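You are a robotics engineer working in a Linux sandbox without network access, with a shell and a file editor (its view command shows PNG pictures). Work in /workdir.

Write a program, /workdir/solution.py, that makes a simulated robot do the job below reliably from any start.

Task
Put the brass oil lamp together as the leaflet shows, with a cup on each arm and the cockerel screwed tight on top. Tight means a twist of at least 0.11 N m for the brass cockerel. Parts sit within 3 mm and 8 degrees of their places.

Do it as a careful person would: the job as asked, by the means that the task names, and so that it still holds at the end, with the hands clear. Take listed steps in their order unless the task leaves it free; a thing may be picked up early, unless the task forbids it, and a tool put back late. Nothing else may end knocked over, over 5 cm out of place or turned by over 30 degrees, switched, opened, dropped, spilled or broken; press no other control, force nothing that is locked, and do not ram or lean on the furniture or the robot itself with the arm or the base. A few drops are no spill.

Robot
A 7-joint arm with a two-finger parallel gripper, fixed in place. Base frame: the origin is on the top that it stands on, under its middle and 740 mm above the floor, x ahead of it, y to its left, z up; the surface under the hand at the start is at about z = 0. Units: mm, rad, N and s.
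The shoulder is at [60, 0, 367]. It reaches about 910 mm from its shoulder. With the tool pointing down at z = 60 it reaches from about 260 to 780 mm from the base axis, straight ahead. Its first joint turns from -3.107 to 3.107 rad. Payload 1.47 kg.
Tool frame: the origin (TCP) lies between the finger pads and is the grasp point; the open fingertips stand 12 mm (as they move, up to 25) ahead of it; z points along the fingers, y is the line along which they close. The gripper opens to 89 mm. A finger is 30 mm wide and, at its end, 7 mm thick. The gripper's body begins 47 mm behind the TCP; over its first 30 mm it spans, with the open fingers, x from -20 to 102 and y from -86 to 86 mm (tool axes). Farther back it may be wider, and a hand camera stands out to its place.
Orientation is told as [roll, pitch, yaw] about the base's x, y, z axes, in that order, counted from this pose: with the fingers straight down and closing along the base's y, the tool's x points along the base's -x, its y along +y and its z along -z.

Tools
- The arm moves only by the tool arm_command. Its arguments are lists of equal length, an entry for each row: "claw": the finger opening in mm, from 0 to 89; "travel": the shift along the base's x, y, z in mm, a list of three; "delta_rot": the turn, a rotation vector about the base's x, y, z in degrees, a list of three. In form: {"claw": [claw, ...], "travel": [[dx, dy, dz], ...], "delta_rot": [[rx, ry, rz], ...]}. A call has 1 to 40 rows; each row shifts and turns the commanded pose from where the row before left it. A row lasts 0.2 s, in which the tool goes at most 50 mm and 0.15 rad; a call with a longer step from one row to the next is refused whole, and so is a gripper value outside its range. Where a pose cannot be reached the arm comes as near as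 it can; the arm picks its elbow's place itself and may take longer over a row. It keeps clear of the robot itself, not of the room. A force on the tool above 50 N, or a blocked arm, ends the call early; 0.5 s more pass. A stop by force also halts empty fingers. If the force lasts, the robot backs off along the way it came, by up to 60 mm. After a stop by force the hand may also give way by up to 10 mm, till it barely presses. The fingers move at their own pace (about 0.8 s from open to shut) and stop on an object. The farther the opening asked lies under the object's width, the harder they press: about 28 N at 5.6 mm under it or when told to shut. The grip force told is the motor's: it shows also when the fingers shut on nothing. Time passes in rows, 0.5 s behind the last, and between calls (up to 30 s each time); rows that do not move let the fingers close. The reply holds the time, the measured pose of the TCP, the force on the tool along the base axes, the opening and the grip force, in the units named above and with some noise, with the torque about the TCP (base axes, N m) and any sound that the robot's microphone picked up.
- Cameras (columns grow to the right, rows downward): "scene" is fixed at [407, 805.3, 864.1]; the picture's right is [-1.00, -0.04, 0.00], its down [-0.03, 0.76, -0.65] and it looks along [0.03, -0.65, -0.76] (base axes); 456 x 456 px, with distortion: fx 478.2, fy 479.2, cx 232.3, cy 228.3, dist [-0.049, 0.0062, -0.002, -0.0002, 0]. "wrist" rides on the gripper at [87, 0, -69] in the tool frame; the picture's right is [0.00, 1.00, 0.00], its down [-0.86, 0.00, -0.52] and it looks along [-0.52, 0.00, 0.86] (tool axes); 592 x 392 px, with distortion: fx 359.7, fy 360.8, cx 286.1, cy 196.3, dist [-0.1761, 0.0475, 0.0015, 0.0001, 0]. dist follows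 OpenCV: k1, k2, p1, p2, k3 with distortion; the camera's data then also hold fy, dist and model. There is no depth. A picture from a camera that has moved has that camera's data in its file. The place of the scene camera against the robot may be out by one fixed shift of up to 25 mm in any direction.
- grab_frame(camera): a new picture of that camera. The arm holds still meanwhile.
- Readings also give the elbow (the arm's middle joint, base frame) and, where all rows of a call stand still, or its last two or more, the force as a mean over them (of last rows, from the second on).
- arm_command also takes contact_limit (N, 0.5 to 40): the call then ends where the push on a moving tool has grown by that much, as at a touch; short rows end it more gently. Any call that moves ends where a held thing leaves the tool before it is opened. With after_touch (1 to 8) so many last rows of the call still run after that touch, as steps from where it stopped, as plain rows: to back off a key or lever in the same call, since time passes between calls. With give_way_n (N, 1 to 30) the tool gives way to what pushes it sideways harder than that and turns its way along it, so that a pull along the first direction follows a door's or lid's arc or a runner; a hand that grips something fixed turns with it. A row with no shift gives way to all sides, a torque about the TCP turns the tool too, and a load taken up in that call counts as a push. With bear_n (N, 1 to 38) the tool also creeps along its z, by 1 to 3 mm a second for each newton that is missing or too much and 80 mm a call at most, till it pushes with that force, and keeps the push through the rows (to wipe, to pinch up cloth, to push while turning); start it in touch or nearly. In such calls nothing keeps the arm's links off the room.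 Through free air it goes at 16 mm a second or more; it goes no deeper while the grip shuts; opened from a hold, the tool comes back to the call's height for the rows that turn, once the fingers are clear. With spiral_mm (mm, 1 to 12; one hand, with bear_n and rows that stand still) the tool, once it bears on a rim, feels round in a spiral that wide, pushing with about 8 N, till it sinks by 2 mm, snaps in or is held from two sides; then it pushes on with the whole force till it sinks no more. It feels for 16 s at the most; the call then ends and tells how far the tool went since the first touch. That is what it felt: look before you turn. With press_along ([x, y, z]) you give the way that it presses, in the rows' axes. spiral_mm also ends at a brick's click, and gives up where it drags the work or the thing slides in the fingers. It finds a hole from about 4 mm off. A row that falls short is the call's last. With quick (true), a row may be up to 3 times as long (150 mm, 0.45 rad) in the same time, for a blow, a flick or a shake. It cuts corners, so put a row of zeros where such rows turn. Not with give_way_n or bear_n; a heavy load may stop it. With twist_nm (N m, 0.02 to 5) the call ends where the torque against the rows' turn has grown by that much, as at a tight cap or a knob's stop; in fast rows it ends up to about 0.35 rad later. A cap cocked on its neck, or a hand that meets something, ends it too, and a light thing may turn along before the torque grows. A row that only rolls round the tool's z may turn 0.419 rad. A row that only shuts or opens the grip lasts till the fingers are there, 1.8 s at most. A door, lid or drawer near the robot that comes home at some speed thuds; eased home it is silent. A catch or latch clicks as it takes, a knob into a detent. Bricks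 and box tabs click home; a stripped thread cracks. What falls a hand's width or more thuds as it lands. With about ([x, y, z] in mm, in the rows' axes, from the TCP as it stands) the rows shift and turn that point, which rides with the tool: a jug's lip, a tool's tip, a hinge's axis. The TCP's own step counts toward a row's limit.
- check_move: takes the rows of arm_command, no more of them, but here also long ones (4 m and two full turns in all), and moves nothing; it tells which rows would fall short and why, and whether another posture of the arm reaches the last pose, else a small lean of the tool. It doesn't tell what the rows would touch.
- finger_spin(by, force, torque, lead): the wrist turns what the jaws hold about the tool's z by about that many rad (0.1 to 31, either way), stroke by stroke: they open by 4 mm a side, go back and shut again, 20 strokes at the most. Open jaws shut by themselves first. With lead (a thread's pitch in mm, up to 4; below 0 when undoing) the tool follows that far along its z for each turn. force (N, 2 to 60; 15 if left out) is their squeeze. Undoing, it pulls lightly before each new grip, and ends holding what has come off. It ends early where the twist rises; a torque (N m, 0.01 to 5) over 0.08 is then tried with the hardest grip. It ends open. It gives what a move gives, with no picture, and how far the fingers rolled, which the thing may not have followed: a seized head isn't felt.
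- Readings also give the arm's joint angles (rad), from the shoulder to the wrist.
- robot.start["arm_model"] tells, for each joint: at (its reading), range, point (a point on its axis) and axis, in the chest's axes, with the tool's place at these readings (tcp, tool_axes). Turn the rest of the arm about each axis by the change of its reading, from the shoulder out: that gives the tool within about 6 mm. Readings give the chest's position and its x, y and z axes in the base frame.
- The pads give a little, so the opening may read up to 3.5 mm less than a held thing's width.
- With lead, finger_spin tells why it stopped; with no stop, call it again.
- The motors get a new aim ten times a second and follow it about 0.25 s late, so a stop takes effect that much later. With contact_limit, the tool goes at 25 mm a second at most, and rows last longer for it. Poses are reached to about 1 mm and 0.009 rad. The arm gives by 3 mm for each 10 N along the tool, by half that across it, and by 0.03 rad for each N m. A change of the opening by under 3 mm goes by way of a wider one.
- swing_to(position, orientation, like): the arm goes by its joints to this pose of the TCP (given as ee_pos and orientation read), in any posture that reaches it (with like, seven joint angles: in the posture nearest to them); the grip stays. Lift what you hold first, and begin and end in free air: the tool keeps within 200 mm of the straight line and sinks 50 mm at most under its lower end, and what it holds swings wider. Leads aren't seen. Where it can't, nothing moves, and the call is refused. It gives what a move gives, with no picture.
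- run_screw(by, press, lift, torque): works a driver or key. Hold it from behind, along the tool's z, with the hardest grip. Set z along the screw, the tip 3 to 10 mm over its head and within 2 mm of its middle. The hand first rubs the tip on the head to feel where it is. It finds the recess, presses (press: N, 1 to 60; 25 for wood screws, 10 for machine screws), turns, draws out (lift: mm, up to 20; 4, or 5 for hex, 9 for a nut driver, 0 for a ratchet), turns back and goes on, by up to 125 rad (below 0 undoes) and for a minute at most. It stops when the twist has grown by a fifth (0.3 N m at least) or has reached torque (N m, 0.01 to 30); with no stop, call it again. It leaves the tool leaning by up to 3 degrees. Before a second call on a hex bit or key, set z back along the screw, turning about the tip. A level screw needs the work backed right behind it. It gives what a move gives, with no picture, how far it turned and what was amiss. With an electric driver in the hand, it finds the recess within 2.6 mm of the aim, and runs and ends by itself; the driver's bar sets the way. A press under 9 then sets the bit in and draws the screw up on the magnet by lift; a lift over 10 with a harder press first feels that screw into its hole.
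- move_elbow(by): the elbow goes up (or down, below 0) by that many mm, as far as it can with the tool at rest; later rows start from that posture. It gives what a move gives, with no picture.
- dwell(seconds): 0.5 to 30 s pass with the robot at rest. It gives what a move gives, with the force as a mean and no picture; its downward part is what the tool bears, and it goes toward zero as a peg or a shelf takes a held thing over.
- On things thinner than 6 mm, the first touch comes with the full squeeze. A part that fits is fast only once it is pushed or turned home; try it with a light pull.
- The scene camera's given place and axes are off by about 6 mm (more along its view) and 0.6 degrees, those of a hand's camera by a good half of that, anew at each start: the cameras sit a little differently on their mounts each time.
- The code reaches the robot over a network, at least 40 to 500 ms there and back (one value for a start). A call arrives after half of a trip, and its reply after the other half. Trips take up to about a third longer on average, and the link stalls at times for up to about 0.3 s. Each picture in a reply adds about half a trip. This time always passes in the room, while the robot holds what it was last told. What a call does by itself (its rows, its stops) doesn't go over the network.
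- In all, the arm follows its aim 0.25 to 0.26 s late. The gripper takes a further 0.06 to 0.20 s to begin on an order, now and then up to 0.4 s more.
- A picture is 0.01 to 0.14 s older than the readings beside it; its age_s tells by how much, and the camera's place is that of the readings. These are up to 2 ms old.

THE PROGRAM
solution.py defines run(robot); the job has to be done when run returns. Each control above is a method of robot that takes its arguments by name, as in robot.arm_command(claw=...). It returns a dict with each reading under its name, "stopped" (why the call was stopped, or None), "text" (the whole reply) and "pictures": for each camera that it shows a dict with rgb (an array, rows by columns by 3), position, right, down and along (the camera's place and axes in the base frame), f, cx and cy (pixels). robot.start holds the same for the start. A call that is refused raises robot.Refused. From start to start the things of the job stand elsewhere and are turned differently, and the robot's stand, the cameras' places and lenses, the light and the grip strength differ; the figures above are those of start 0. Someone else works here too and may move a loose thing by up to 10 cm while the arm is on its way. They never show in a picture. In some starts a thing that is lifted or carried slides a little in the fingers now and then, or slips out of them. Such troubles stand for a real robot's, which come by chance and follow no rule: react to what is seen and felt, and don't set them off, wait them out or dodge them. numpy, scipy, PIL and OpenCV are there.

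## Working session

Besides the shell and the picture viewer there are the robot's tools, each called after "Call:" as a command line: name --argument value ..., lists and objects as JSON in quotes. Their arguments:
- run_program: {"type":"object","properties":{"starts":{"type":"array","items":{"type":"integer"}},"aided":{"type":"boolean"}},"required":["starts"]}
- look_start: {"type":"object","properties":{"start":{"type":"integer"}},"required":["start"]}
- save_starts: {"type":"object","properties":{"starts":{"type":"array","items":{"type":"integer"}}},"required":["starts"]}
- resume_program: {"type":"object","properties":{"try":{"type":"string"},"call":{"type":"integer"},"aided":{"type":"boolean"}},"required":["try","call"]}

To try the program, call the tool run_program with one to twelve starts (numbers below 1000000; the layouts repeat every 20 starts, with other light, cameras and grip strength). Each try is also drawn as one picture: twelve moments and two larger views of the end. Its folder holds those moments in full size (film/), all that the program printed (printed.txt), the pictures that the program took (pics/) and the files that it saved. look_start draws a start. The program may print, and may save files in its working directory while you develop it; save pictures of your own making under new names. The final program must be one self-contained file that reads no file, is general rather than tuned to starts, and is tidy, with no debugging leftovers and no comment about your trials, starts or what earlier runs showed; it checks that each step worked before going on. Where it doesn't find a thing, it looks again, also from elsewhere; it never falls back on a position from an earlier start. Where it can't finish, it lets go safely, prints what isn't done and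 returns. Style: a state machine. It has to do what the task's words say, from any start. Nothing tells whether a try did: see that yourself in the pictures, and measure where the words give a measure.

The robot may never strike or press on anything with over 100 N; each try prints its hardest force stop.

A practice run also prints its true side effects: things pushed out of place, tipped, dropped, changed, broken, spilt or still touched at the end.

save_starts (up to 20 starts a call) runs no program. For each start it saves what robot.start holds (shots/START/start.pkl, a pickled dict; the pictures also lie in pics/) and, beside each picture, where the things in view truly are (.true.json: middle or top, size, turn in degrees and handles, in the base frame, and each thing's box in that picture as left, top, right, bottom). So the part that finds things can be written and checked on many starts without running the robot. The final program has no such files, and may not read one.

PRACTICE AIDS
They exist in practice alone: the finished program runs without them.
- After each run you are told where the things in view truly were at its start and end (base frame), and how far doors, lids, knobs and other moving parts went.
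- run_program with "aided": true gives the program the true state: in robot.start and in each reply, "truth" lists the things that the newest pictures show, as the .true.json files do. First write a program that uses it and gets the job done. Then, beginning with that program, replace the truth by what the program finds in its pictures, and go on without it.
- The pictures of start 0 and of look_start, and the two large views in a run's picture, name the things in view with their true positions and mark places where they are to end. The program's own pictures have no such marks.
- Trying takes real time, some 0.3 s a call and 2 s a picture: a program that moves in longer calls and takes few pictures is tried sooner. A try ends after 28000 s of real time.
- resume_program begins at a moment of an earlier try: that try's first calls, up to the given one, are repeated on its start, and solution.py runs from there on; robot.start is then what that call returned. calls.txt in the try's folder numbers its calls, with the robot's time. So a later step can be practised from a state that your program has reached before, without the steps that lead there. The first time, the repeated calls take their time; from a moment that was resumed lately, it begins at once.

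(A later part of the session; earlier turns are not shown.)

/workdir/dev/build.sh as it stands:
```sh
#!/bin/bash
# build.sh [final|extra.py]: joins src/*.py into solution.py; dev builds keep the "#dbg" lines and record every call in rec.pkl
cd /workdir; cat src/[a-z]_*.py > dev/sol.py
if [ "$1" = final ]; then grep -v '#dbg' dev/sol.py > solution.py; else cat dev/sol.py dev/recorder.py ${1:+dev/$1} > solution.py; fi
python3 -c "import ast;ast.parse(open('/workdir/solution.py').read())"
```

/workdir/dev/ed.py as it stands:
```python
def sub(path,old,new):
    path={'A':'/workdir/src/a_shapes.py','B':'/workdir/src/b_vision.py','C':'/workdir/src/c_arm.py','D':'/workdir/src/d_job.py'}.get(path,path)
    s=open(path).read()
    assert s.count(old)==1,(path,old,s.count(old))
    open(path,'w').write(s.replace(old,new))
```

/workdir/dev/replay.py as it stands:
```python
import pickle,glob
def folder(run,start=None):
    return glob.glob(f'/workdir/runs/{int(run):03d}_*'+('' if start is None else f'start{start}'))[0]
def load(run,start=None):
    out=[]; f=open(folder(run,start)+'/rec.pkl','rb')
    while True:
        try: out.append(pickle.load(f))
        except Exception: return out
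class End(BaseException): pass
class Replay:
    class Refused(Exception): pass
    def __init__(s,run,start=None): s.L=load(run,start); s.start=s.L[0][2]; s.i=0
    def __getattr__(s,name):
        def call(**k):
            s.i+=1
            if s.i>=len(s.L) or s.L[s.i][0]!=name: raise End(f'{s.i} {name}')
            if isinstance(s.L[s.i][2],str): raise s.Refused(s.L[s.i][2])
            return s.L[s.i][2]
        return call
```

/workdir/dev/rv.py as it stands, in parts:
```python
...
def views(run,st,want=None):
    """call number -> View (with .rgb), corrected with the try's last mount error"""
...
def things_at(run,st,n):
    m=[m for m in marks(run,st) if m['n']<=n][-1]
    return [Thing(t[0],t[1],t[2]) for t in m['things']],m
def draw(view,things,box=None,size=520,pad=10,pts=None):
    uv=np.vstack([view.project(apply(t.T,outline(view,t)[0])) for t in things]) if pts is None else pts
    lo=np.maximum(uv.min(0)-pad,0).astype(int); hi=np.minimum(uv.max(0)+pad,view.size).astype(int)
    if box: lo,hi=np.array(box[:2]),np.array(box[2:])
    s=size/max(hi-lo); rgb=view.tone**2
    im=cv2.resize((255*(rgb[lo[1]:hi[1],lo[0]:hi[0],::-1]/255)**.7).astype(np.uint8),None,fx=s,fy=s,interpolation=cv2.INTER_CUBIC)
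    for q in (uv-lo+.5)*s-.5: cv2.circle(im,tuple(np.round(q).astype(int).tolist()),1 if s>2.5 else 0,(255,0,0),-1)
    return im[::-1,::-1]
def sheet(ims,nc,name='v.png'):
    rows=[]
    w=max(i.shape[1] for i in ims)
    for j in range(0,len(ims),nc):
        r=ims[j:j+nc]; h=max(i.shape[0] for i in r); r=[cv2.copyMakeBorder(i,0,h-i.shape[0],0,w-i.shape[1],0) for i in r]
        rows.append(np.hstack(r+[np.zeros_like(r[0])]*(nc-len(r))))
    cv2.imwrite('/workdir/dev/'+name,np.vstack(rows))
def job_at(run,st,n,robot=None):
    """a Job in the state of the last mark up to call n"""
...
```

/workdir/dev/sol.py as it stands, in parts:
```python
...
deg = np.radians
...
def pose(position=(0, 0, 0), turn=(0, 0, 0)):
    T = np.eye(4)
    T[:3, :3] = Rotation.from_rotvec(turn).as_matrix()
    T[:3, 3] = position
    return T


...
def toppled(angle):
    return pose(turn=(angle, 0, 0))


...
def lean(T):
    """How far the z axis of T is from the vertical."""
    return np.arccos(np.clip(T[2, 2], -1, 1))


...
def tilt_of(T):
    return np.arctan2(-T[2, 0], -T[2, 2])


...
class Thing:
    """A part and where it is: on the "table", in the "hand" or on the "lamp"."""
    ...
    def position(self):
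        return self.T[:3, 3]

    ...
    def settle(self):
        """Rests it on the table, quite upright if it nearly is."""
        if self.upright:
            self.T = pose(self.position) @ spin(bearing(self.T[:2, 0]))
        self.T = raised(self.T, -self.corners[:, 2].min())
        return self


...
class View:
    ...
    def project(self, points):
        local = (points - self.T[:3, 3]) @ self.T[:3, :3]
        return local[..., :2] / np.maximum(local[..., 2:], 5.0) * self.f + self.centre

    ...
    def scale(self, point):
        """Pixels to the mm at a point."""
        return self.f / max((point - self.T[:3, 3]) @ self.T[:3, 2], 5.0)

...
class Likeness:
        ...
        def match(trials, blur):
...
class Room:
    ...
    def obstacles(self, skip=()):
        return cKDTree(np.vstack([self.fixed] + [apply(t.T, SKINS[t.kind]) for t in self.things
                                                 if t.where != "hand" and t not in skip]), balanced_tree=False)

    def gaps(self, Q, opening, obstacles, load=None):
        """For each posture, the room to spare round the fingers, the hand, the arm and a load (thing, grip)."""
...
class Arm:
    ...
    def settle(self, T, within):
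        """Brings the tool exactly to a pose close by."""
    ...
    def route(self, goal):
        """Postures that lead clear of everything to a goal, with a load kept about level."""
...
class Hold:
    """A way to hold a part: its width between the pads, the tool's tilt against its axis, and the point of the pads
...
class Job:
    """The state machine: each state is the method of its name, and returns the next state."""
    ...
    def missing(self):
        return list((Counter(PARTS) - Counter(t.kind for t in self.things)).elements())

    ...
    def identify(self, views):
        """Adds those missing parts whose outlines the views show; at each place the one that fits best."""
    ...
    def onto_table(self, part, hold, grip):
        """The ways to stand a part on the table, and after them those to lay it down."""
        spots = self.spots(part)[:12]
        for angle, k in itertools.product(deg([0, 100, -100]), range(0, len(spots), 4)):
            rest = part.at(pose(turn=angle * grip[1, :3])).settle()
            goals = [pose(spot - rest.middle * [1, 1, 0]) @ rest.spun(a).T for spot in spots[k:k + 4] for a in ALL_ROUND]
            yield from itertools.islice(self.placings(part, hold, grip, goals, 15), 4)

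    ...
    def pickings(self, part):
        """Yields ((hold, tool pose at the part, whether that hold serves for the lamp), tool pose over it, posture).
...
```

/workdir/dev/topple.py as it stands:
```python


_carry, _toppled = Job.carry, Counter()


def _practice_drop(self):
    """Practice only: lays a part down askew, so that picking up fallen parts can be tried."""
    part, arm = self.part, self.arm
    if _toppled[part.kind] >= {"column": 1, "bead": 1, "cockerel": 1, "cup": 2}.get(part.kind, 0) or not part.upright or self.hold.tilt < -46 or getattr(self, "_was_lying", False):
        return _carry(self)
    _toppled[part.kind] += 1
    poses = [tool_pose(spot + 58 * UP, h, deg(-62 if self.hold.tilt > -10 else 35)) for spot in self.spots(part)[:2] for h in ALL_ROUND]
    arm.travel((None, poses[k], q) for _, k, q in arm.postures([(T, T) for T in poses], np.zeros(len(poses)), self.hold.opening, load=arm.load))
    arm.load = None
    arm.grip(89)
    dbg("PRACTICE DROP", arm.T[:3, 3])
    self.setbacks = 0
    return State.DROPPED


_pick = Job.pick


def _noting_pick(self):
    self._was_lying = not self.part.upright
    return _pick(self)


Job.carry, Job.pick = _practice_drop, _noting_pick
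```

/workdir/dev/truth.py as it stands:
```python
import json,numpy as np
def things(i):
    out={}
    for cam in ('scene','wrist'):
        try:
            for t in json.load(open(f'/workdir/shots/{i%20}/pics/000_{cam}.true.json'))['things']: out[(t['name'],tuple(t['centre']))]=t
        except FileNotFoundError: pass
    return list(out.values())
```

```bash
cd /workdir && awk '/PRACTICE DROP/{n++} n<2' runs/015_start13/log.txt | awk '/MEASURE column/{f=1} f' | grep -v 'guess\|  None\|sees' | cut -c1-140 | head -120; cd dev; python3 - <<'E'
from rv import *
V,eye=views(15,14,range(255,262))
ims=[]
for n,v in V.items():
    c=v.project(np.array([441.,42,21])); r=60*v.scale(np.array([441.,42,21]))
    box=[int(max(c[0]-r,0)),int(max(c[1]-r,0)),int(c[0]+r),int(c[1]+r)]
    ims.append(draw(v,[],box=box,size=330,pts=np.array([c])))
sheet(ims,4)
E
```

```text
[53] MEASURE column 126.9
[57] [0.92] [302.91 143.62  -0.04] 0.0 -0.04086598176212273
[57] PICK column 137.9
[59] SEARCH column 141.4
[65] CHOOSE column 153.9
[65] MEASURE column 153.9
[69] [0.86] [214.93 129.73   0.31] 0.0 0.2942289607491735
[69] PICK column 169.0
[71] [214.82 129.66   0.26] (28, 40) heading [-91.  40.] True [ 0.99  0.11  0.05  2.66 -0.38  1.04 -0.21]
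[73] None [-0.77 -0.61  0.53]
[75] width 26.5 27.9 [-0.2, -0.5, 0.5] [0.01, 0.04, -0.03]
[78] in hand 26.5 [ 0. -0.  0.] [ 0. -0. -0.] 0.65
[78] CARRY column 181.5
[79] SLIPPED [337.  181.8 109.9] stopped: the held thing left the tool; the commanded pose is
[79] DROPPED column 185.7
[79] SEARCH column 185.7
[87] CHOOSE column 200.3
[87] MEASURE column 200.3
[93] [0.85] [232.92 138.37  18.  ] 94.0 -2.3866608134067917
[93] PICK column 224.9
[96] [232.9  138.3   18.03] (38, -145) heading [ 18. -51.] False [-0.4   0.73  0.85  2.38 -0.36  1.22 -2.59]
[98] None [ 1.02 -0.64  0.75]
[100] width 36.3 27.8 [-0.3, 0.5, 0.4] [-0.02, 0.03, 0.03]
[103] in hand 36.3 [-0.  0.  0.] [ 0.  0. -0.] 0.64
[103] PUT_DOWN column 239.7
[105] SLIPPED [391.8 198.1 169. ] stopped: the held thing left the tool; the commanded pose is
[105] DROPPED column 248.3
[105] SEARCH column 248.3
[112] CHOOSE column 259.9
[112] MEASURE column 259.9
[118] [0.89] [505.08 183.69  19.07] 94.4 -1.460979463674743
[118] PICK column 279.2
[120] [504.82 183.49  18.51] (38, -55) heading [-46.  39.] True [ 0.69  0.52 -0.01  2.2  -1.18  0.75 -0.64]
[122] None [1.73 0.41 0.48]
[124] width 36.0 27.4 [-0.3, -0.3, 1.0] [0.0, -0.01, 0.03]
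[127] in hand 32.1 [-0.04  6.42  4.48] [-10.9  -0.   -0. ] 0.2
[127] CARRY column 291.3
[127] TROUBLE no clear way
[127] RECOVER column 291.3
[128] in hand 32.1 [ -0.04  20.64 -20.94] [7.5 0.  0. ] 0.14
[128] PUT_DOWN column 291.3
[129] SLIPPED [480.7 205.   85.2] stopped: the held thing left the tool; the commanded pose is
[129] DROPPED column 295.6
[129] SEARCH column 295.6
[137] CHOOSE column 311.1
[137] VERIFY column 311.1
[141] lamp [0.67] [515.24  58.25   0.02] [ 0.18 -0.7   0.  ]
[141] CHOOSE column 319.7
[141] MEASURE column 319.7
[146] [0.76] [511.79 153.05   0.09] 0.1 0.07160317761114694
[146] PICK column 330.3
[148] [511.88 153.04   0.13] (28, 40) heading [-92.  40.] True [ 0.62  0.73  0.04  1.65 -0.56  1.31 -0.56]
[150] None [0.17 0.48 0.23]
[152] width 27.1 27.9 [0.3, 0.7, 0.3] [0.0, -0.04, 0.03]
[155] in hand 27.1 [-0.  0.  0.] [0. 0. 0.] 0.61
[155] CARRY column 345.8
[157] over [515.15  58.6   62.  ] 27.1 -105.0 [ 0.39  0.33  0.03  1.77 -0.53  1.54 -0.73]
[158] in hand 27.1 [-0.  0.  0.] [0. 0. 0.] 0.51
[158] LOWER column 349.9
[166]   stopped in row 5:  [-0.09  0.21  0.03] [1.1, -1.4, -3.1]
[166] RELEASE column 366.6
[169] VERIFY column 373.4
[173] lamp [0.78] [515.02  58.51  -0.45] [-0.13 -0.09 -0.  ]
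[173] column [0.86] [-0.56  0.58 61.76] [ 0.07 -0.17  2.12]
[173] CHOOSE column 377.9
[173] MEASURE branch 377.9
[177] [0.75] [274.15 -19.65  -0.13] 0.0 -0.1311342505960126
[177] PICK branch 388.4
[179] [274.18 -19.59  -0.14] (27.4, 35) heading [-166.   35.] True [-0.    0.23  0.02  2.62 -0.17  0.9  -0.08]
[181] None [-0.13  1.   -0.35]
[183] width 27.3 27.8 [-0.3, 0.0, 1.1] [0.0, -0.04, -0.02]
[186] in hand 26.8 [ 0.29 -0.51 -0.33] [-0.3 -0.1  4.6] 0.55
[186] CARRY branch 399.6
[188] over [515.09  58.55 128.  ] 26.4 -80.0 [ 0.36  0.13  0.04  2.13 -0.68  1.14 -0.98]
[189] in hand 26.4 [ 0.06 -0.12 -4.64] [-1.4 -0.8  3.8] 0.32
[189] LOWER branch 405.5
[195]   stopped in row 3:  [-0.   -0.84  2.  ] [2.5, -2.9, -3.1]
[196]   stopped in row 4:  [-0.   -0.84 -0.  ] [2.6, -2.3, -2.3]
[196] RELEASE branch 419.4
[199] VERIFY branch 424.9
[203] lamp [0.66] [515.39  58.77  -0.21] [ 0.3   0.21 -0.  ]
[203] branch [0.84] [ -0.21  -0.36 127.85] [-0.51  0.25  1.87]
[203] CHOOSE branch 429.6
[203] MEASURE bead 429.6
[208] [0.94] [361.35 105.53   0.02] 0.1 0.008497939657172838
[208] PICK bead 441.8
[211] [361.4  105.44   0.25] (32, 15) heading [-86.  15.] True [ 0.35  0.14  0.07  2.67 -0.57  0.49 -0.69]
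[213] None [-0.1  -0.39 -0.72]
[215] width 31.3 27.9 [0.0, 0.2, 0.4] [0.03, -0.04, 0.01]
[218] in hand 31.3 [ 0. -0.  0.] [ 0.  0. -0.] 0.67
[218] CARRY bead 457.6
[222] PRACTICE DROP [373.8 165.7  57.7]
[222] DROPPED bead 468.0
[223] SEARCH bead 468.8
[230] CHOOSE bead 481.0
[230] MEASURE bead 481.0
[234] [0.93] [369.63 195.21   0.24] 0.0 0.22945200822412515
[234] PICK bead 490.6
[236] [369.6  195.24   0.2 ] (32, 15) heading [-150.   15.] True [ 0.53  0.31  0.03  2.39 -0.    0.7   0.04]
[238] None [-0.06 -0.32 -0.12]
[240] width 31.4 27.9 [-0.3, 0.0, 1.5] [-0.04, -0.03, 0.0]
[243] in hand 31.4 [-0.  0. -0.] [ 0.  0. -0.] 0.67
[243] CARRY bead 502.5
[245] over [515.24  58.66 154.  ] 31.4 -135.0 [ 0.18  0.21  0.01  1.96 -0.16  1.2  -0.52]
[246] in hand 31.4 [-0.  0. -0.] [ 0.  0. -0.] 0.6
[246] LOWER bead 506.7
[249]   stopped in row 6:  [ 1.2   0.1  48.82] [-0.4, 0.4, 0.9]
[252]   stopped in row 7:  [ 0.2   0.4  -0.28] [-0.6, -1.1, 0.7]
[252] RELEASE bead 518.5
[255] VERIFY bead 523.4
[259] lamp [0.77] [515.21  58.65   0.03] [-0.03 -0.01  0.  ]
[259] branch [0.86] [ -0.52  -0.48 127.99] [ 0.11 -0.46  0.49]
[259] bead [0.79] [  0.12   0.63 153.83] [ 0.34 -0.13 11.65]
[259] CHOOSE bead 528.0
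[259] MEASURE cockerel 528.0
[263] [0.83] [ 420.99 -110.8     0.13] 0.0 0.11389360469369028
[263] PICK cockerel 537.4
[265] [ 420.93 -110.88    0.05] (10, 0) heading [-140.   -0.] True [-0.29  0.12 -0.01  2.59  0.01  0.43 -1.  ]
[267] None [0.77 0.08 0.1 ]
[269] width 10.1 28.4 [0.0, 0.5, -0.1] [0.04, 0.0, -0.02]
```

View /workdir/dev/v.png

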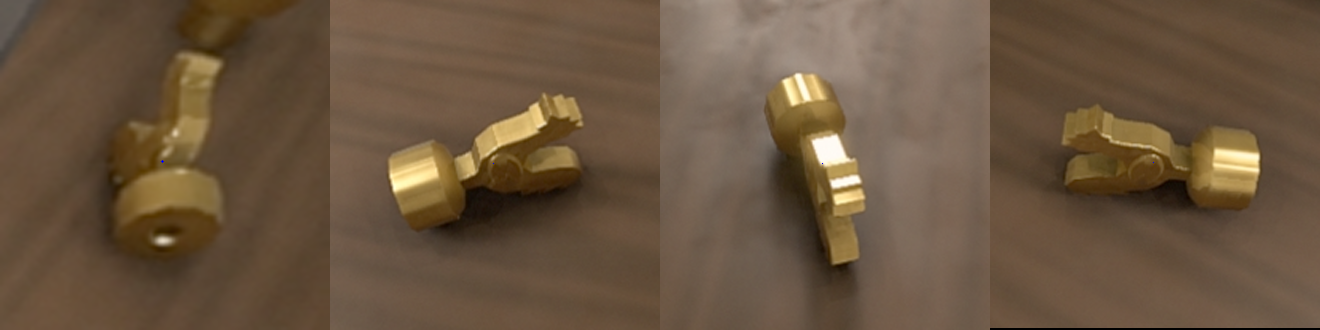

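```bash
cd /workdir/dev && grep -h "guess" ../runs/015_start13/log.txt | awk '{print}' | grep -E '\] (95|96|68|101|80)\.0 ' | awk '$NF!=""' | sed 's/  */ /g' | awk '{s=$(NF-1); gsub(/[\[\]]/,"",s); if (s>0.5) print}' | head -30; python3 - <<'E'
from ed import sub
sub('A','''# The turns that make a part look different, and how far it leans in the ways that it can lie after a fall.
''','''# The turns that make a part look different, and those (about x and y) by which it can lie after a fall.
''')
sub('A','''RESTS = {"column": deg([96, 180]), "bead": deg([80]), "cockerel": deg([101, -101]), "cup": deg([68, 180])}
''','''RESTS = {"column": deg([(95, 0), (180, 0)]), "bead": deg([(80, 0)]), "cup": deg([(67, 0), (180, 0)]),
         "cockerel": deg([(101, 0), (-101, 0), (0, 81), (0, -78)])}
''')
sub('A','''def toppled(angle):
    return pose(turn=(angle, 0, 0))


''','')
sub('D',"yield from (Thing(kind, toppled(angle)).settle() for angle in (0, *rests))","yield from (Thing(kind, pose(turn=(x, y, 0))).settle() for x, y in ((0, 0), *rests))")
sub('D',"if share[0] > 0.5 and length[0] > 70:","if share[0] > 0.5 and length[0] > 110:")
E
./build.sh; cat > t_ident.py <<'E'
from rv import *
import time,sys
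for run,st,n0,n1 in eval(sys.argv[1]):
    V,eye=views(run,st,range(n0+1,n1+1))
    L=load(run,st); th,m=things_at(run,st,n0)
    j=Job(type('R',(),{'start':L[0][2]})); j.things[:]=th
    j.foot=next((t for t in th if t.kind=='foot'),None) or Thing('foot',m['foot'])
    j.eye.error=m['error']; j.eye.calibrated=True; j.room.leaflet=m['leaflet']; j.setbacks=1; j.homes=m['extra']['homes']
    print('==',st,n0,j.missing(),list(V)); t=time.time()
    j.identify(list(V.values())); new=[t for t in j.things if t not in th]
    print(j.missing(),round(time.time()-t,1),[(t.kind,t.position.round(),round(np.degrees(lean(t.T)))) for t in new])
    j.arm.reading=[r for _,_,r in L[:n1+1] if isinstance(r,dict) and 'ee_pos' in r][-1]; j.room.floor=0
    for t in new:
        if not t.upright:
            for (h,end,serves),over,q in itertools.islice(j.pickings(t),3): print('  ',t.kind,h.width,h.tilt,serves,np.degrees(tilt_of(end)).round())
E
export OMP_NUM_THREADS=1 OPENBLAS_NUM_THREADS=1; python3 t_ident.py '[(15,14,219,226)]' 2>&1 | cut -c1-230
```

```text
[87] guess column [233.26 137.83 20.5 ] 96.0 0.74 [0.78] [513.]
[87] guess column [233.25 137.82 20.49] 96.0 0.74 [0.78] [513.]
[87] guess column [233.24 137.83 20.51] 96.0 0.74 [0.79] [513.]
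[112] guess column [504.12 183.84 20.72] 96.0 0.77 [0.77] [455.]
[112] guess column [504.12 183.86 20.72] 96.0 0.77 [0.76] [454.]
[112] guess cup [450.73 245.79 11.09] 68.0 0.73 [0.73] [295.]
[112] guess cup [450.69 245.78 11.07] 68.0 0.73 [0.73] [294.]
[137] guess cup [450.58 245.27 11.06] 68.0 0.77 [0.89] [281.]
[230] guess cup [450.41 245.63 11.28] 68.0 0.77 [0.85] [281.]
[283] guess cockerel [362.39 -22.89 17.7 ] 101.0 0.73 [0.64] [464.]
[283] guess cockerel [362.38 -22.92 17.67] 101.0 0.73 [0.65] [465.]
[283] guess cockerel [362.44 -22.89 17.67] 101.0 0.73 [0.64] [466.]
[283] guess cockerel [362.42 -22.91 17.66] 101.0 0.73 [0.64] [466.]
[283] guess cockerel [363.28 -23.29 17.62] 101.0 0.65 [0.61] [466.]
[283] guess cockerel [363.26 -23.29 17.62] 101.0 0.65 [0.61] [466.]
[283] guess cockerel [363.26 -23.27 17.61] 101.0 0.65 [0.61] [465.]
[283] guess cockerel [363.26 -23.24 17.63] 101.0 0.65 [0.61] [465.]
[398] guess cup [376.97 141.6 11.31] 68.0 0.77 [0.94] [293.]
[398] guess cup [450.32 245.79 11.2 ] 68.0 0.76 [0.86] [281.]
[423] guess cup [343.45 -46.84 11.24] 68.0 0.81 [0.88] [286.]
== 14 219 ['cockerel', 'cup'] [222, 224, 226]
  guess cup [524.91 155.1    0.21] 0.0 0.84 [0.8] [289.]
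  guess cup [537.06 184.26  11.21] 67.0 0.78 [0.43] [254.]
  guess cup [531.06 167.28  34.16] 180.0 0.75 [0.33] [252.]
  guess cockerel [432.23   9.76  14.56] 78.0 0.71 [0.66] [374.]
  guess cockerel [432.24   9.76  14.56] 78.0 0.71 [0.65] [373.]
  guess cockerel [432.22   9.77  14.57] 78.0 0.7 [0.64] [373.]
  guess cockerel [432.04   9.23  14.56] 81.0 0.69 [0.63] [375.]
  guess cockerel [432.01   9.22  14.56] 81.0 0.69 [0.63] [376.]
  guess cockerel [432.01   9.22  14.57] 81.0 0.69 [0.62] [374.]
  guess cockerel [435.41  21.03   0.25] 0.0 0.6 [0.41] [335.]
  guess cockerel [435.47  21.11   0.29] 0.0 0.6 [0.42] [340.]
[] 11.6 [('cup', array([525., 155.,   0.]), 0), ('cockerel', array([432.,  10.,  14.]), 78)]
   cockerel 10 20 True -58.0
   cockerel 10 20 True -58.0
   cockerel 10 35 True -43.0
```

```bash
cd /workdir && dev/build.sh topple.py
```

```text
(no output)
```

Call:
run_program --starts '[14,15,16,17]'

```text
start 14: the program ran to its end; ended at 1027 s after 482 calls; force stops 0; side effects: none; picture: runs/016_start14/film.png
truly, at the start (base frame, mm): lamp foot middle [318.0, 202.0, 102.0], turned -11.0 degrees; drip pan middle [636.0, 239.0, 11.0], turned -131.0 degrees; tall column middle [488.0, 77.0, 33.0], turned -150.0 degrees; three-armed branch middle [235.0, -33.0, 13.0], turned -129.0 degrees; oil cup middle [514.0, 300.0, 17.0], turned 88.0 degrees; oil cup middle [525.0, 155.0, 17.0], turned 105.0 degrees; oil cup middle [672.0, 443.0, 17.0], turned -65.0 degrees; round bead middle [391.0, 14.0, 18.0], turned 96.0 degrees; brass cockerel middle [339.0, -125.0, 34.0], turned 118.0 degrees; leaflet middle [674.0, -54.0, 133.0], turned -136.0 degrees
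truly, at the end (base frame, mm): lamp foot middle [319.0, 202.0, 102.0], turned -11.0 degrees; drip pan middle [319.0, 202.0, 51.0], turned -55.0 degrees; tall column middle [318.0, 202.0, 95.0], turned 73.0 degrees; three-armed branch middle [324.0, 187.0, 141.0], turned -164.0 degrees; oil cup middle [337.0, 141.0, 155.0], turned 120.0 degrees; oil cup middle [363.0, 248.0, 155.0], turned 87.0 degrees; oil cup middle [257.0, 218.0, 155.0], turned -99.0 degrees; round bead middle [319.0, 202.0, 172.0], turned -104.0 degrees; brass cockerel middle [317.0, 203.0, 224.0], turned -17.0 degrees
Looking for the column.
Looking for the column.
The bead slipped from the fingers.
Looking for the bead.
Looking for the cockerel.
Looking for the cup.
Looking for the cup.
The lamp is assembled.

start 15: the program ran to its end; ended at 476 s after 135 calls; force stops 0; side effects: none; picture: runs/016_start15/film.png
truly, at the start (base frame, mm): lamp foot middle [521.0, 31.0, 102.0], turned -56.0 degrees; drip pan middle [608.0, 163.0, 11.0], turned -135.0 degrees; tall column middle [344.0, 96.0, 33.0], turned -154.0 degrees; three-armed branch middle [327.0, -136.0, 13.0], turned 1.0 degrees; oil cup middle [842.0, 213.0, 17.0], turned 71.0 degrees; oil cup middle [425.0, 111.0, 17.0], turned -145.0 degrees; oil cup middle [661.0, 292.0, 17.0], turned 14.0 degrees; round bead middle [429.0, -58.0, 18.0], turned -138.0 degrees; brass cockerel middle [249.0, -2.0, 34.0], turned 134.0 degrees; leaflet middle [662.0, -120.0, 133.0], turned -135.0 degrees
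truly, at the end (base frame, mm): lamp foot middle [520.0, 30.0, 102.0], turned -56.0 degrees; drip pan middle [520.0, 31.0, 51.0], turned -171.0 degrees; tall column middle [555.0, 267.0, 16.0], turned 170.0 degrees; three-armed branch middle [327.0, -136.0, 13.0], turned 1.0 degrees; oil cup middle [842.0, 213.0, 17.0], turned 71.0 degrees; oil cup middle [425.0, 111.0, 17.0], turned -145.0 degrees; oil cup middle [661.0, 292.0, 17.0], turned 14.0 degrees; round bead middle [429.0, -58.0, 18.0], turned -138.0 degrees; brass cockerel middle [249.0, -2.0, 34.0], turned 134.0 degrees; leaflet middle [662.0, -120.0, 133.0], turned -135.0 degrees
Looking for the column.
LOWER: the column does not go to its seat
PUT_DOWN: no clear way
PUT_DOWN: no clear way
PUT_DOWN: no clear way
PUT_DOWN: no clear way
PUT_DOWN: no clear way
PUT_DOWN: no clear way
PUT_DOWN: no clear way
PUT_DOWN: no clear way
PUT_DOWN: no clear way
PUT_DOWN: no clear way
PUT_DOWN: no clear way
PUT_DOWN: no clear way
PUT_DOWN: no clear way
Not on the lamp: column, branch, bead, cockerel, cup, cup, cup.
The cockerel is not screwed tight.

start 16: the program ran to its end; ended at 593 s after 264 calls; force stops 0; side effects: none; picture: runs/016_start16/film.png
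truly, at the start (base frame, mm): lamp foot middle [247.0, -331.0, 102.0], turned 149.0 degrees; drip pan middle [230.0, -133.0, 11.0], turned 6.0 degrees; tall column middle [51.0, -361.0, 33.0], turned 41.0 degrees; three-armed branch middle [300.0, -589.0, 13.0], turned 3.0 degrees; oil cup middle [367.0, -48.0, 17.0], turned -166.0 degrees; oil cup middle [-15.0, -164.0, 17.0], turned -22.0 degrees; oil cup middle [308.0, 132.0, 17.0], turned -141.0 degrees; round bead middle [123.0, -285.0, 18.0], turned 89.0 degrees; brass cockerel middle [165.0, -480.0, 34.0], turned 1.0 degrees; leaflet middle [495.0, -333.0, 133.0], turned -90.0 degrees
truly, at the end (base frame, mm): lamp foot middle [247.0, -331.0, 102.0], turned 149.0 degrees; drip pan middle [247.0, -331.0, 51.0], turned 20.0 degrees; tall column middle [88.0, -320.0, 16.0], turned -127.0 degrees; three-armed branch middle [300.0, -589.0, 13.0], turned 3.0 degrees; oil cup middle [367.0, -48.0, 17.0], turned -166.0 degrees; oil cup middle [-15.0, -164.0, 17.0], turned -22.0 degrees; oil cup middle [308.0, 132.0, 17.0], turned -141.0 degrees; round bead middle [123.0, -285.0, 18.0], turned 89.0 degrees; brass cockerel middle [165.0, -480.0, 34.0], turned 1.0 degrees
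The column slipped from the fingers.
Looking for the column.
Looking for the column.
The column slipped from the fingers.
Looking for the column.
PICK: no clear way
PICK: no clear way
PICK: no clear way
PICK: no clear way
PICK: no clear way
PICK: no clear way
PICK: no clear way
PICK: no clear way
PICK: no clear way
PICK: no clear way
PICK: no clear way
Not on the lamp: column, branch, bead, cockerel, cup, cup, cup.
The cockerel is not screwed tight.

start 17: the program ran to its end; ended at 974 s after 476 calls; force stops 0; side effects: none; picture: runs/016_start17/film.png
truly, at the start (base frame, mm): lamp foot middle [489.0, 30.0, 102.0], turned 51.0 degrees; drip pan middle [477.0, 272.0, 11.0], turned 137.0 degrees; tall column middle [587.0, 194.0, 33.0], turned 95.0 degrees; three-armed branch middle [308.0, -106.0, 13.0], turned 27.0 degrees; oil cup middle [309.0, 166.0, 17.0], turned 151.0 degrees; oil cup middle [449.0, 428.0, 17.0], turned -155.0 degrees; oil cup middle [723.0, 185.0, 17.0], turned -145.0 degrees; round bead middle [214.0, -6.0, 18.0], turned 90.0 degrees; brass cockerel middle [186.0, -188.0, 34.0], turned -103.0 degrees; leaflet middle [607.0, -118.0, 133.0], turned -137.0 degrees
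truly, at the end (base frame, mm): lamp foot middle [490.0, 31.0, 102.0], turned 51.0 degrees; drip pan middle [490.0, 32.0, 51.0], turned 86.0 degrees; tall column middle [489.0, 31.0, 95.0], turned 54.0 degrees; three-armed branch middle [475.0, 36.0, 141.0], turned 72.0 degrees; oil cup middle [504.0, -32.0, 155.0], turned 60.0 degrees; oil cup middle [538.0, 74.0, 155.0], turned 141.0 degrees; oil cup middle [429.0, 51.0, 155.0], turned -171.0 degrees; round bead middle [490.0, 31.0, 172.0], turned -79.0 degrees; brass cockerel middle [491.0, 30.0, 224.0], turned 147.0 degrees; leaflet middle [607.0, -118.0, 133.0], turned -137.0 degrees
Looking for the column.
Looking for the bead.
Looking for the cockerel.
Looking for the cup.
Looking for the cup.
The lamp is assembled.
```

```bash
cd /workdir && awk '/MEASURE column/{f=1} f' runs/016_start15/log.txt | grep -v 'guess' | cut -c1-160 | awk '!s[substr($0,index($0,"]"),40)]++' | head -70; echo ======; awk '/MEASURE column/{f=1} f' runs/016_start16/log.txt | grep -v 'guess\|sees' | cut -c1-140 | head -60
```

```text
[58] MEASURE column 181.3
[63] [0.88] [344.52  96.47  -0.02] 0.1 -0.03189973250088009
[63] PICK column 194.7
[65]   sees column [0.96] [325.] [ 0.27 -1.94 -1.01] 0.4
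[65] [344.54  96.44  -0.07] (28, 40) heading [-83.  40.] True [ 0.63  0.21  0.08  2.53 -0.72  0.98 -0.4 ]
[67] None [-0.46  0.22  0.13]
[68]   sees column [0.92] [333.] [ 0.29 -1.63 -0.64] 0.2
[69] width 26.8 28.3 [-0.7, 0.1, -0.1] [-0.02, -0.02, 0.05]
[72] in hand 26.8 [ 0. -0.  0.] [-0. -0. -0.] 0.56
[72] CARRY column 209.6
[75] PRACTICE DROP [543.4 201.5  59.2]
[75] DROPPED column 220.5
[76] SEARCH column 221.6
[83] CHOOSE column 235.2
[83] MEASURE column 235.2
[89] [0.88] [563.46 172.7   18.77] 94.9 -1.9303006965414333
[89] PICK column 252.8
[91]   sees column [0.83] [410.] [ 0.5  -1.04 -2.56] 1.6
[91] [563.49 172.54  18.51] (38, -55) heading [-56.  40.] True [ 0.62  0.66 -0.    1.95 -1.01  0.85 -0.75]
[93] None [ 0.11 -0.59  0.42]
[94]   sees column [0.89] [336.] [ 0.45 -0.92 -2.62] 2.5
[95] width 35.9 28.3 [0.5, 0.5, 0.2] [-0.01, 0.0, -0.04]
[98] in hand 35.9 [-0.  0.  0.] [0. 0. 0.] 0.57
[98] CARRY column 271.0
[101] over [520.94  31.56  62.  ] 35.9 90.0 [ 0.67  0.38 -0.22  1.94 -0.76  1.42  2.38]
[102] in hand 35.9 [  0.01 -21.89   2.3 ] [-17.6  -0.    0. ] 0.36
[102]   sees foot [0.] [0.] [0. 0. 0.] 0.0
[102] LOWER column 280.4
[107]   None [ -0.43   0.26 135.87] [0.6, -0.6, -2.7]
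[108]   stopped in row 3:  [  0.37  -0.44 132.07] [0.4, 0.6, -3.1]
[109]   stopped in row 4:  [  0.97   3.86 128.07] [-1.0, 3.6, -2.5]
[110]   stopped in row 3:  [  1.67   4.06 125.87] [0.3, 2.6, -2.3]
[111]   stopped in row 2:  [  1.87   4.16 125.47] [-0.3, 1.5, -3.1]
[112] in hand 35.9 [ -0.01  12.   -11.36] [-5.5 -0.   0. ] 0.2
[113]   nudge [  1.95  33.71 118.6 ] [-1.3, 4.2, 3.0] chest axes: [[1.0, 0.0, 0.0001], [0.0, 1.0, 0.0], [-0.0001, 0.0, 1.0]]
[114]   None [-0.59 -3.61 77.1 ] [0.0, 0.0, -2.1]
[115]   None [ 0.81  1.29 38.  ] [0.0, -0.4, -2.9]
[116]   None [-0.69 -0.21  4.6 ] [0.0, -0.3, -3.4]
[117]   None [ 0.41 -1.41 -4.7 ] [-0.6, 0.0, -3.3]
[117] TROUBLE the column does not go to its seat
[117] RECOVER column 310.9
[119] in hand 35.1 [-0.    0.29  8.76] [-8.4 -0.   0. ] 0.24
[119] PUT_DOWN column 314.6
[119] TROUBLE no clear way
[119] RECOVER column 314.6
[120] in hand 35.1 [-0.    0.34  8.54] [-8.3 -0.   0. ] 0.23
[121] in hand 35.1 [-0.    0.31  8.35] [-8.3 -0.   0. ] 0.23
[122] in hand 35.1 [ 0.   -1.24 11.65] [-10.8  -0.    0. ] 0.23
[123] in hand 35.1 [ 0.01 -8.21 10.88] [-17.1  -0.    0. ] 0.23
[126] in hand 35.1 [-0.    0.66  8.68] [-8.1 -0.   0. ] 0.23
[127] in hand 35.1 [ 0.   -0.37  9.97] [-9.5 -0.   0. ] 0.23
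[128] in hand 35.1 [ 0.   -1.26 12.29] [-11.1  -0.    0. ] 0.23
[129] in hand 35.1 [ 0.   -0.07 10.11] [-9.3 -0.   0. ] 0.23
[130] in hand 35.1 [ 0.   -1.07 12.03] [-10.8  -0.    0. ] 0.23
[131] in hand 35.1 [-0.    0.49  8.52] [-8.3 -0.   0. ] 0.23
[131] GIVE_UP column 314.6
======
[52] MEASURE column 133.1
[56] [0.88] [  51.26 -360.7    -0.31] 0.0 -0.3187905826162995
[56] PICK column 143.4
[58] [  51.32 -360.67   -0.1 ] (28, 40) heading [16. 40.] True [-1.9   0.36 -0.02  2.29  0.65  1.05  0.46]
[60] None [ 0.43  0.58 -0.17]
[62] width 27.1 23.7 [0.2, -0.8, -0.3] [0.01, -0.02, 0.0]
[64] SLIPPED [  41.9 -363.1  123.7] chest axes: [[1.0, 0.0, 0.0], [0.0, 1.0, 0.0], [0.0, 0.0, 1.
[64] DROPPED column 155.3
[65] SEARCH column 156.2
[73] CHOOSE column 171.2
[73] MEASURE column 171.2
[79] [0.9] [  44.37 -325.71   18.08] 94.9 -2.6083928976835615
[79] PICK column 189.7
[82] [  44.33 -325.59   17.98] (38, -145) heading [-72. -50.] False [-0.72  0.92 -0.82  1.98  0.35  1.4   2.57]
[84] None [ 0.3   0.39 -0.27]
[86] width 35.8 23.7 [-0.5, -0.1, -0.2] [0.0, 0.0, -0.01]
[89] in hand 35.8 [ 0. -0. -0.] [ 0. -0. -0.] 0.57
[89] PUT_DOWN column 204.4
[91] in hand 35.8 [-0.    2.66 -0.18] [ 6.6  0.  -0. ] 0.42
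[96] SEARCH column 220.9
[103] CHOOSE column 232.3
[103] MEASURE column 232.3
[109] [0.9] [  75.78 -386.02   18.07] 94.8 -2.6009730122228696
[109] PICK column 264.0
[111] [  75.8  -386.11   18.09] (38, -55) heading [-46.  40.] True [-1.68  0.26 -0.1   2.66  1.88  0.62  0.36]
[113] None [ 0.89 -0.41  0.1 ]
[115] width 36.1 24.1 [0.3, 0.5, 0.3] [-0.01, 0.0, -0.01]
[117] SLIPPED [  53.4 -363.7   83.7] chest axes: [[1.0, 0.0, 0.0], [0.0, 1.0, 0.0], [0.0, 0.0, 1.
[117] DROPPED column 277.8
[118] SEARCH column 278.6
[126] CHOOSE column 294.2
[126] MEASURE column 294.2
[132] [0.88] [ 118.14 -333.03   18.14] 94.9 -2.5595485484547957
[132] PICK column 310.5
[132] TROUBLE no clear way
[132] RECOVER column 310.5
[134] CHOOSE column 315.5
[134] VERIFY column 315.5
[138] lamp [0.74] [ 246.9  -330.77   -0.19] [ 0.43 -0.15 -0.  ]
[138] CHOOSE column 321.3
[138] MEASURE column 321.3
[145] [0.89] [ 118.11 -332.97   18.33] 94.9 -2.3764001267466277
[145] PICK column 339.4
[145] TROUBLE no clear way
[145] RECOVER column 339.4
[147] CHOOSE column 344.4
[147] VERIFY column 344.4
[151] lamp [0.71] [ 246.84 -330.71   -0.07] [ 0.16 -0.01 -0.  ]
[151] CHOOSE column 350.8
[151] MEASURE column 350.8
[158] [0.89] [ 118.15 -332.85   18.13] 94.8 -2.531933497246875
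[158] PICK column 368.3
[158] TROUBLE no clear way
[158] RECOVER column 368.3
[160] CHOOSE column 372.7
[160] VERIFY column 372.7
[164] lamp [0.72] [ 246.97 -330.74   -0.03] [ 0.21 -0.04 -0.  ]
[164] CHOOSE column 379.8
[164] MEASURE column 379.8
[171] [0.89] [ 118.24 -332.85   18.11] 94.7 -2.5105085213917953
```

```bash
cd /workdir/dev && python3 - <<'E'
from rv import *
V,eye=views(16,15,range(94,121))
print(list(V))
ims=[]
for n in (96,98,102,112,119):
    v=V[n]; im=(255*((v.tone**2)[:,:,::-1]/255)**.75).astype(np.uint8)[::-1,::-1]
    im=im[150:,150:560].copy(); cv2.putText(im,str(n),(5,20),0,.7,(0,255,255),2); ims.append(im)
sheet(ims,3)
E
```

```text
[94, 96, 98, 102, 112, 119, 120]
```

View /workdir/dev/v.png

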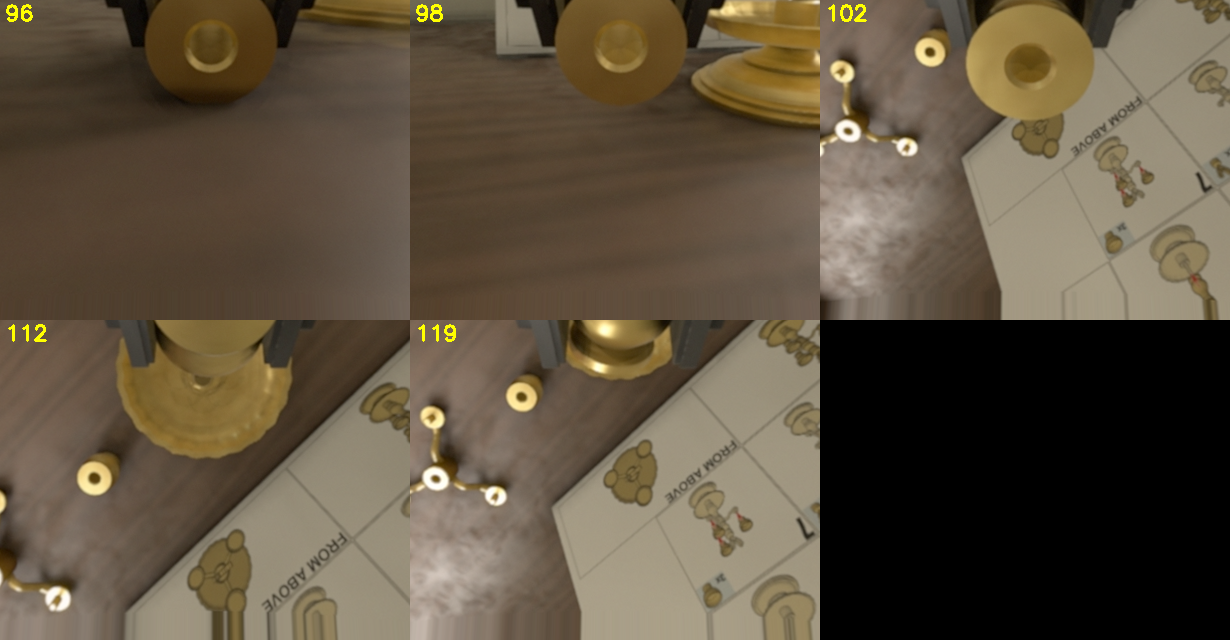

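```bash
cd /workdir/dev && export OMP_NUM_THREADS=1 OPENBLAS_NUM_THREADS=1; tail -12 ../runs/016_start15/log.txt | cut -c1-150; python3 - <<'E'
from rv import *
import time
L=load(16,15)
for i in range(117,len(L)):
    n,k,r=L[i]
    if n!='grab_frame': print(i,n,r if isinstance(r,str) else (r['ee_pos'],r['width'],r['stopped']))
j=job_at(16,15,119); m=things_at(16,15,119)[1]
j.hold=Hold.__new__(Hold); vars(j.hold).update(m['hold'])
t=time.time(); opts=list(itertools.islice(j.onto_table(j.part,j.hold,j.arm.load[1]),12)); print(len(opts),time.time()-t)
for goal,T,q in opts: print(goal[:3,3],np.degrees([lean(goal),tilt_of(T)]).round(),q)
ob=j.room.obstacles(); print(list(j.room.gaps([j.arm.q],j.arm.opening,ob,j.arm.load)),j.arm.q, np.degrees(tilt_of(j.arm.T)))
for goal,T,q in opts[:10]:
    t=time.time(); print(j.arm.route(q) is not None,round(time.time()-t,1))
E
```

```text
[129] in hand 35.1 [ 0.   -0.07 10.11] [-9.3 -0.   0. ] 0.23
[129] PUT_DOWN column 314.6
[129] TROUBLE no clear way
[129] RECOVER column 314.6
[130] in hand 35.1 [ 0.   -1.07 12.03] [-10.8  -0.    0. ] 0.23
[130] PUT_DOWN column 314.6
[130] TROUBLE no clear way
[130] RECOVER column 314.6
[131] in hand 35.1 [-0.    0.49  8.52] [-8.3 -0.   0. ] 0.23
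[131] PUT_DOWN column 314.6
[131] TROUBLE no clear way
[131] GIVE_UP column 314.6
117 arm_command ([523.3, 69.5, 98.0], 35.5, None)
118 arm_command ([519.2, 45.1, 257.7], 35.1, None)
132 arm_command ([520.5, 44.8, 241.6], 34.0, "stopped in row 4: the force on the tool changed by as much as was asked; the commanded pose now lies on the row's line, as far along as the tool got")
133 arm_command ([520.5, 44.8, 241.8], 53.6, None)
134 arm_command ([519.7, 45.7, 349.1], 53.6, None)
135 arm_command ([519.8, 45.3, 349.0], 89.1, None)
0 10.501069784164429
[25.0] [ 0.66  0.34 -0.24  1.97 -0.71  1.35  2.35] -49.50361008859316
```

```bash
cd /workdir/dev && cat plan.py; ls ../shots | head -30; python3 - <<'E'
import re,glob
# all slips so far: which part, where, how it ended
for f in sorted(glob.glob('/workdir/runs/01[2-6]_*/log.txt')):
    lines=open(f).read().splitlines(); picks=sum('PICK' in l and 'TROUBLE' not in l for l in lines); lifts=sum('] width' in l and 'SCREW' not in l for l in lines)
    s=[]
    for i,l in enumerate(lines):
        if 'SLIPPED' in l:
            st=[x for x in lines[:i] if re.match(r'\[\d+\] [A-Z_]+ \w',x) and 'TROUBLE' not in x][-1].split()
            s.append(st[1]+' '+st[2])
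    print(f.split('/')[-2],picks,s)
E
```

```text
# offline planning test over layouts, optionally with parts shifted at random
import sys,time,pickle,os
from rv import *
from fake import Fake
from truth import things as truth
sol.dbg=lambda *a:None
def leaflet_of(i,foot):
    f=f'/workdir/dev/leaf_{i%20}.pkl'
    if os.path.exists(f): return pickle.load(open(f,'rb'))
    for t in truth(i):
        if t['name']=='leaflet':
            for a in (0,90,180,270):
                T=pose((*t['centre'][:2],0))@spin(deg(t['yaw']+a))
                y=apply(inverse(T),foot)[1]
                if y<0 and a in ((0,180) if t['size'][0]>400 else (90,270)): return T@pose((0,-LEAFLET_DEPTH/2,0))
def make(i):
    R=Fake(i); j=Job(R)
    for t in truth(i):
        k=t['name'].split()[-1]
        if k!='leaflet': j.add(Thing(k,pose((*t['centre'][:2],0))@spin(deg(t['yaw']+90*(k=='branch')))))
    j.room.leaflet=leaflet_of(i,j.foot.position)
    if j.room.leaflet is not None: j.room.furnish(np.zeros((0,3)))
    j.look=lambda:None; j.homes=[t.position.copy() for t in j.things]
    j.rise(400)
    return j
def step(j,part,info=''):
    arm=j.arm; what='look'
    try:
        j.look_round(part.middle,170+1.5*part.radius,(5,-10,20,-25,35))
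        what='pick'
        hold,end,serves=arm.travel(j.pickings(part)); h=arm.T; grip=inverse(end)@part.T
        info+=('' if part.upright else f'L{np.degrees(lean(part.T)):.0f}:')+f"{hold.tilt:.0f}"+('s' if norm((h-end)[:2,3])>5 else '')+('' if hold.width==HOLDS[part.kind][0].width else f'w{hold.width:.0f}')
        arm.grip(hold.width); part.where='hand'; arm.load=(part,grip); what='place'
        seat=arm.travel((j.onto_lamp if serves else j.onto_table)(part,hold,grip)); part.T=seat; part.where='lamp' if serves else 'table'; arm.load=None; arm.grip(89)
        if not serves:
            if not part.upright:
                z=part.T[:3,2]; part.T=pose(part.position)@spin(bearing(z)+np.pi/2)@toppled(RESTS[part.kind][0]); part.settle()
            return info+('>>' if j.early else '>')
        what='verify'
        j.look_round(j.foot.position+120*UP,260,(30,20,10,-5))
        if part.kind=='cockerel':
            what='screw'; paths=[(raised(end,75),end) for end in part.T@inverse(NUT_HOLD.grips)]
            ways=sorted(arm.postures(paths,[0,0],66,[part]),key=lambda way:abs(way[2][6]+0.7))
            arm.travel((k,paths[k][0],q) for _,k,q in ways); info+=f'({arm.q[6]:.1f})'
        return info
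    except Trouble as e:
        info+=f'FAIL-{what}{part.position[:2].round()}'
        part.T=pose(j.seats(part.kind)[0]) if part.where!='lamp' else part.T; part.where='lamp'; arm.load=None; arm.grip(89)
        return info
_route=Arm.route; NR=[0]
def route(self,goal):
    w=_route(self,goal); NR[0]+=w is None; return w
Arm.route=route
def jiggle(j,seed):
    """every part is shifted by up to 100 mm to a free place on the table"""
    rng=np.random.default_rng(seed); L=j.room.leaflet
    for t in [j.foot]+j.loose():
        for _ in range(100):
            a=rng.uniform(0,6.28); T=pose(t.position+rng.uniform(30,100)*np.array([np.cos(a),np.sin(a),0]))@spin(rng.uniform(0,6.28)); p=T[:3,3]
            if all(norm(p-o.position)>o.radius+t.radius+20 for o in j.things if o is not t) and (420 if t is j.foot else 190)<norm(p)<(650 if t is j.foot else 880) and norm(((np.abs(p[:2]-(2,38))-(133,168))).clip(0))>(15 if t.kind=='cup' else t.radius+10) and (L is None or apply(inverse(L),p)[1]<-t.radius-15):
                t.T=T; break
    j.homes=[t.position.copy() for t in j.things]
    if L is not None: j.room.furnish(np.zeros((0,3)))
if __name__=='__main__':
    for i in eval(sys.argv[1]):
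        j=make(i%20); NR[0]=0; out=[]; t0=time.time(); j.tight=True
        if i>=20: jiggle(j,i)
        j.eye.calibrated=True
        if len(sys.argv)>2:
            rng=np.random.default_rng(i)
            for t in j.loose():
                if t.kind in RESTS: t.T=pose(t.position)@spin(rng.uniform(0,6.28))@toppled(rng.choice(RESTS[t.kind])); m=t.middle-t.position; t.T=pose(-m)@t.T; t.settle()
        while j.choose() is State.MEASURE and len(out)<24:
            part=j.part; out.append(part.kind[:3]+' '+step(j,part))
        print(i,'L' if j.room.leaflet is not None else '-',' | '.join(out),f'{time.time()-t0:.0f}s noroute {NR[0]}',flush=True)
0
1
10
11
12
13
14
15
16
17
18
19
2
3
4
5
6
7
8
9
012_start18 9 []
012_start9 8 []
013_start1 8 []
013_start10 9 []
013_start11 9 ['PICK cup']
013_start12 8 []
013_start2 7 ['CARRY cockerel']
013_start4 8 []
013_start5 11 ['PICK pan', 'PICK cup']
013_start6 8 []
013_start7 5 []
013_start8 9 ['PICK bead']
014_start13 3 []
014_start14 5 ['CARRY pan']
015_start13 17 ['CARRY column', 'PUT_DOWN column', 'PUT_DOWN column']
015_start14 7 []
016_start14 14 ['CARRY bead']
016_start15 3 []
016_start16 15 ['PICK column', 'PICK column']
016_start17 13 []
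```

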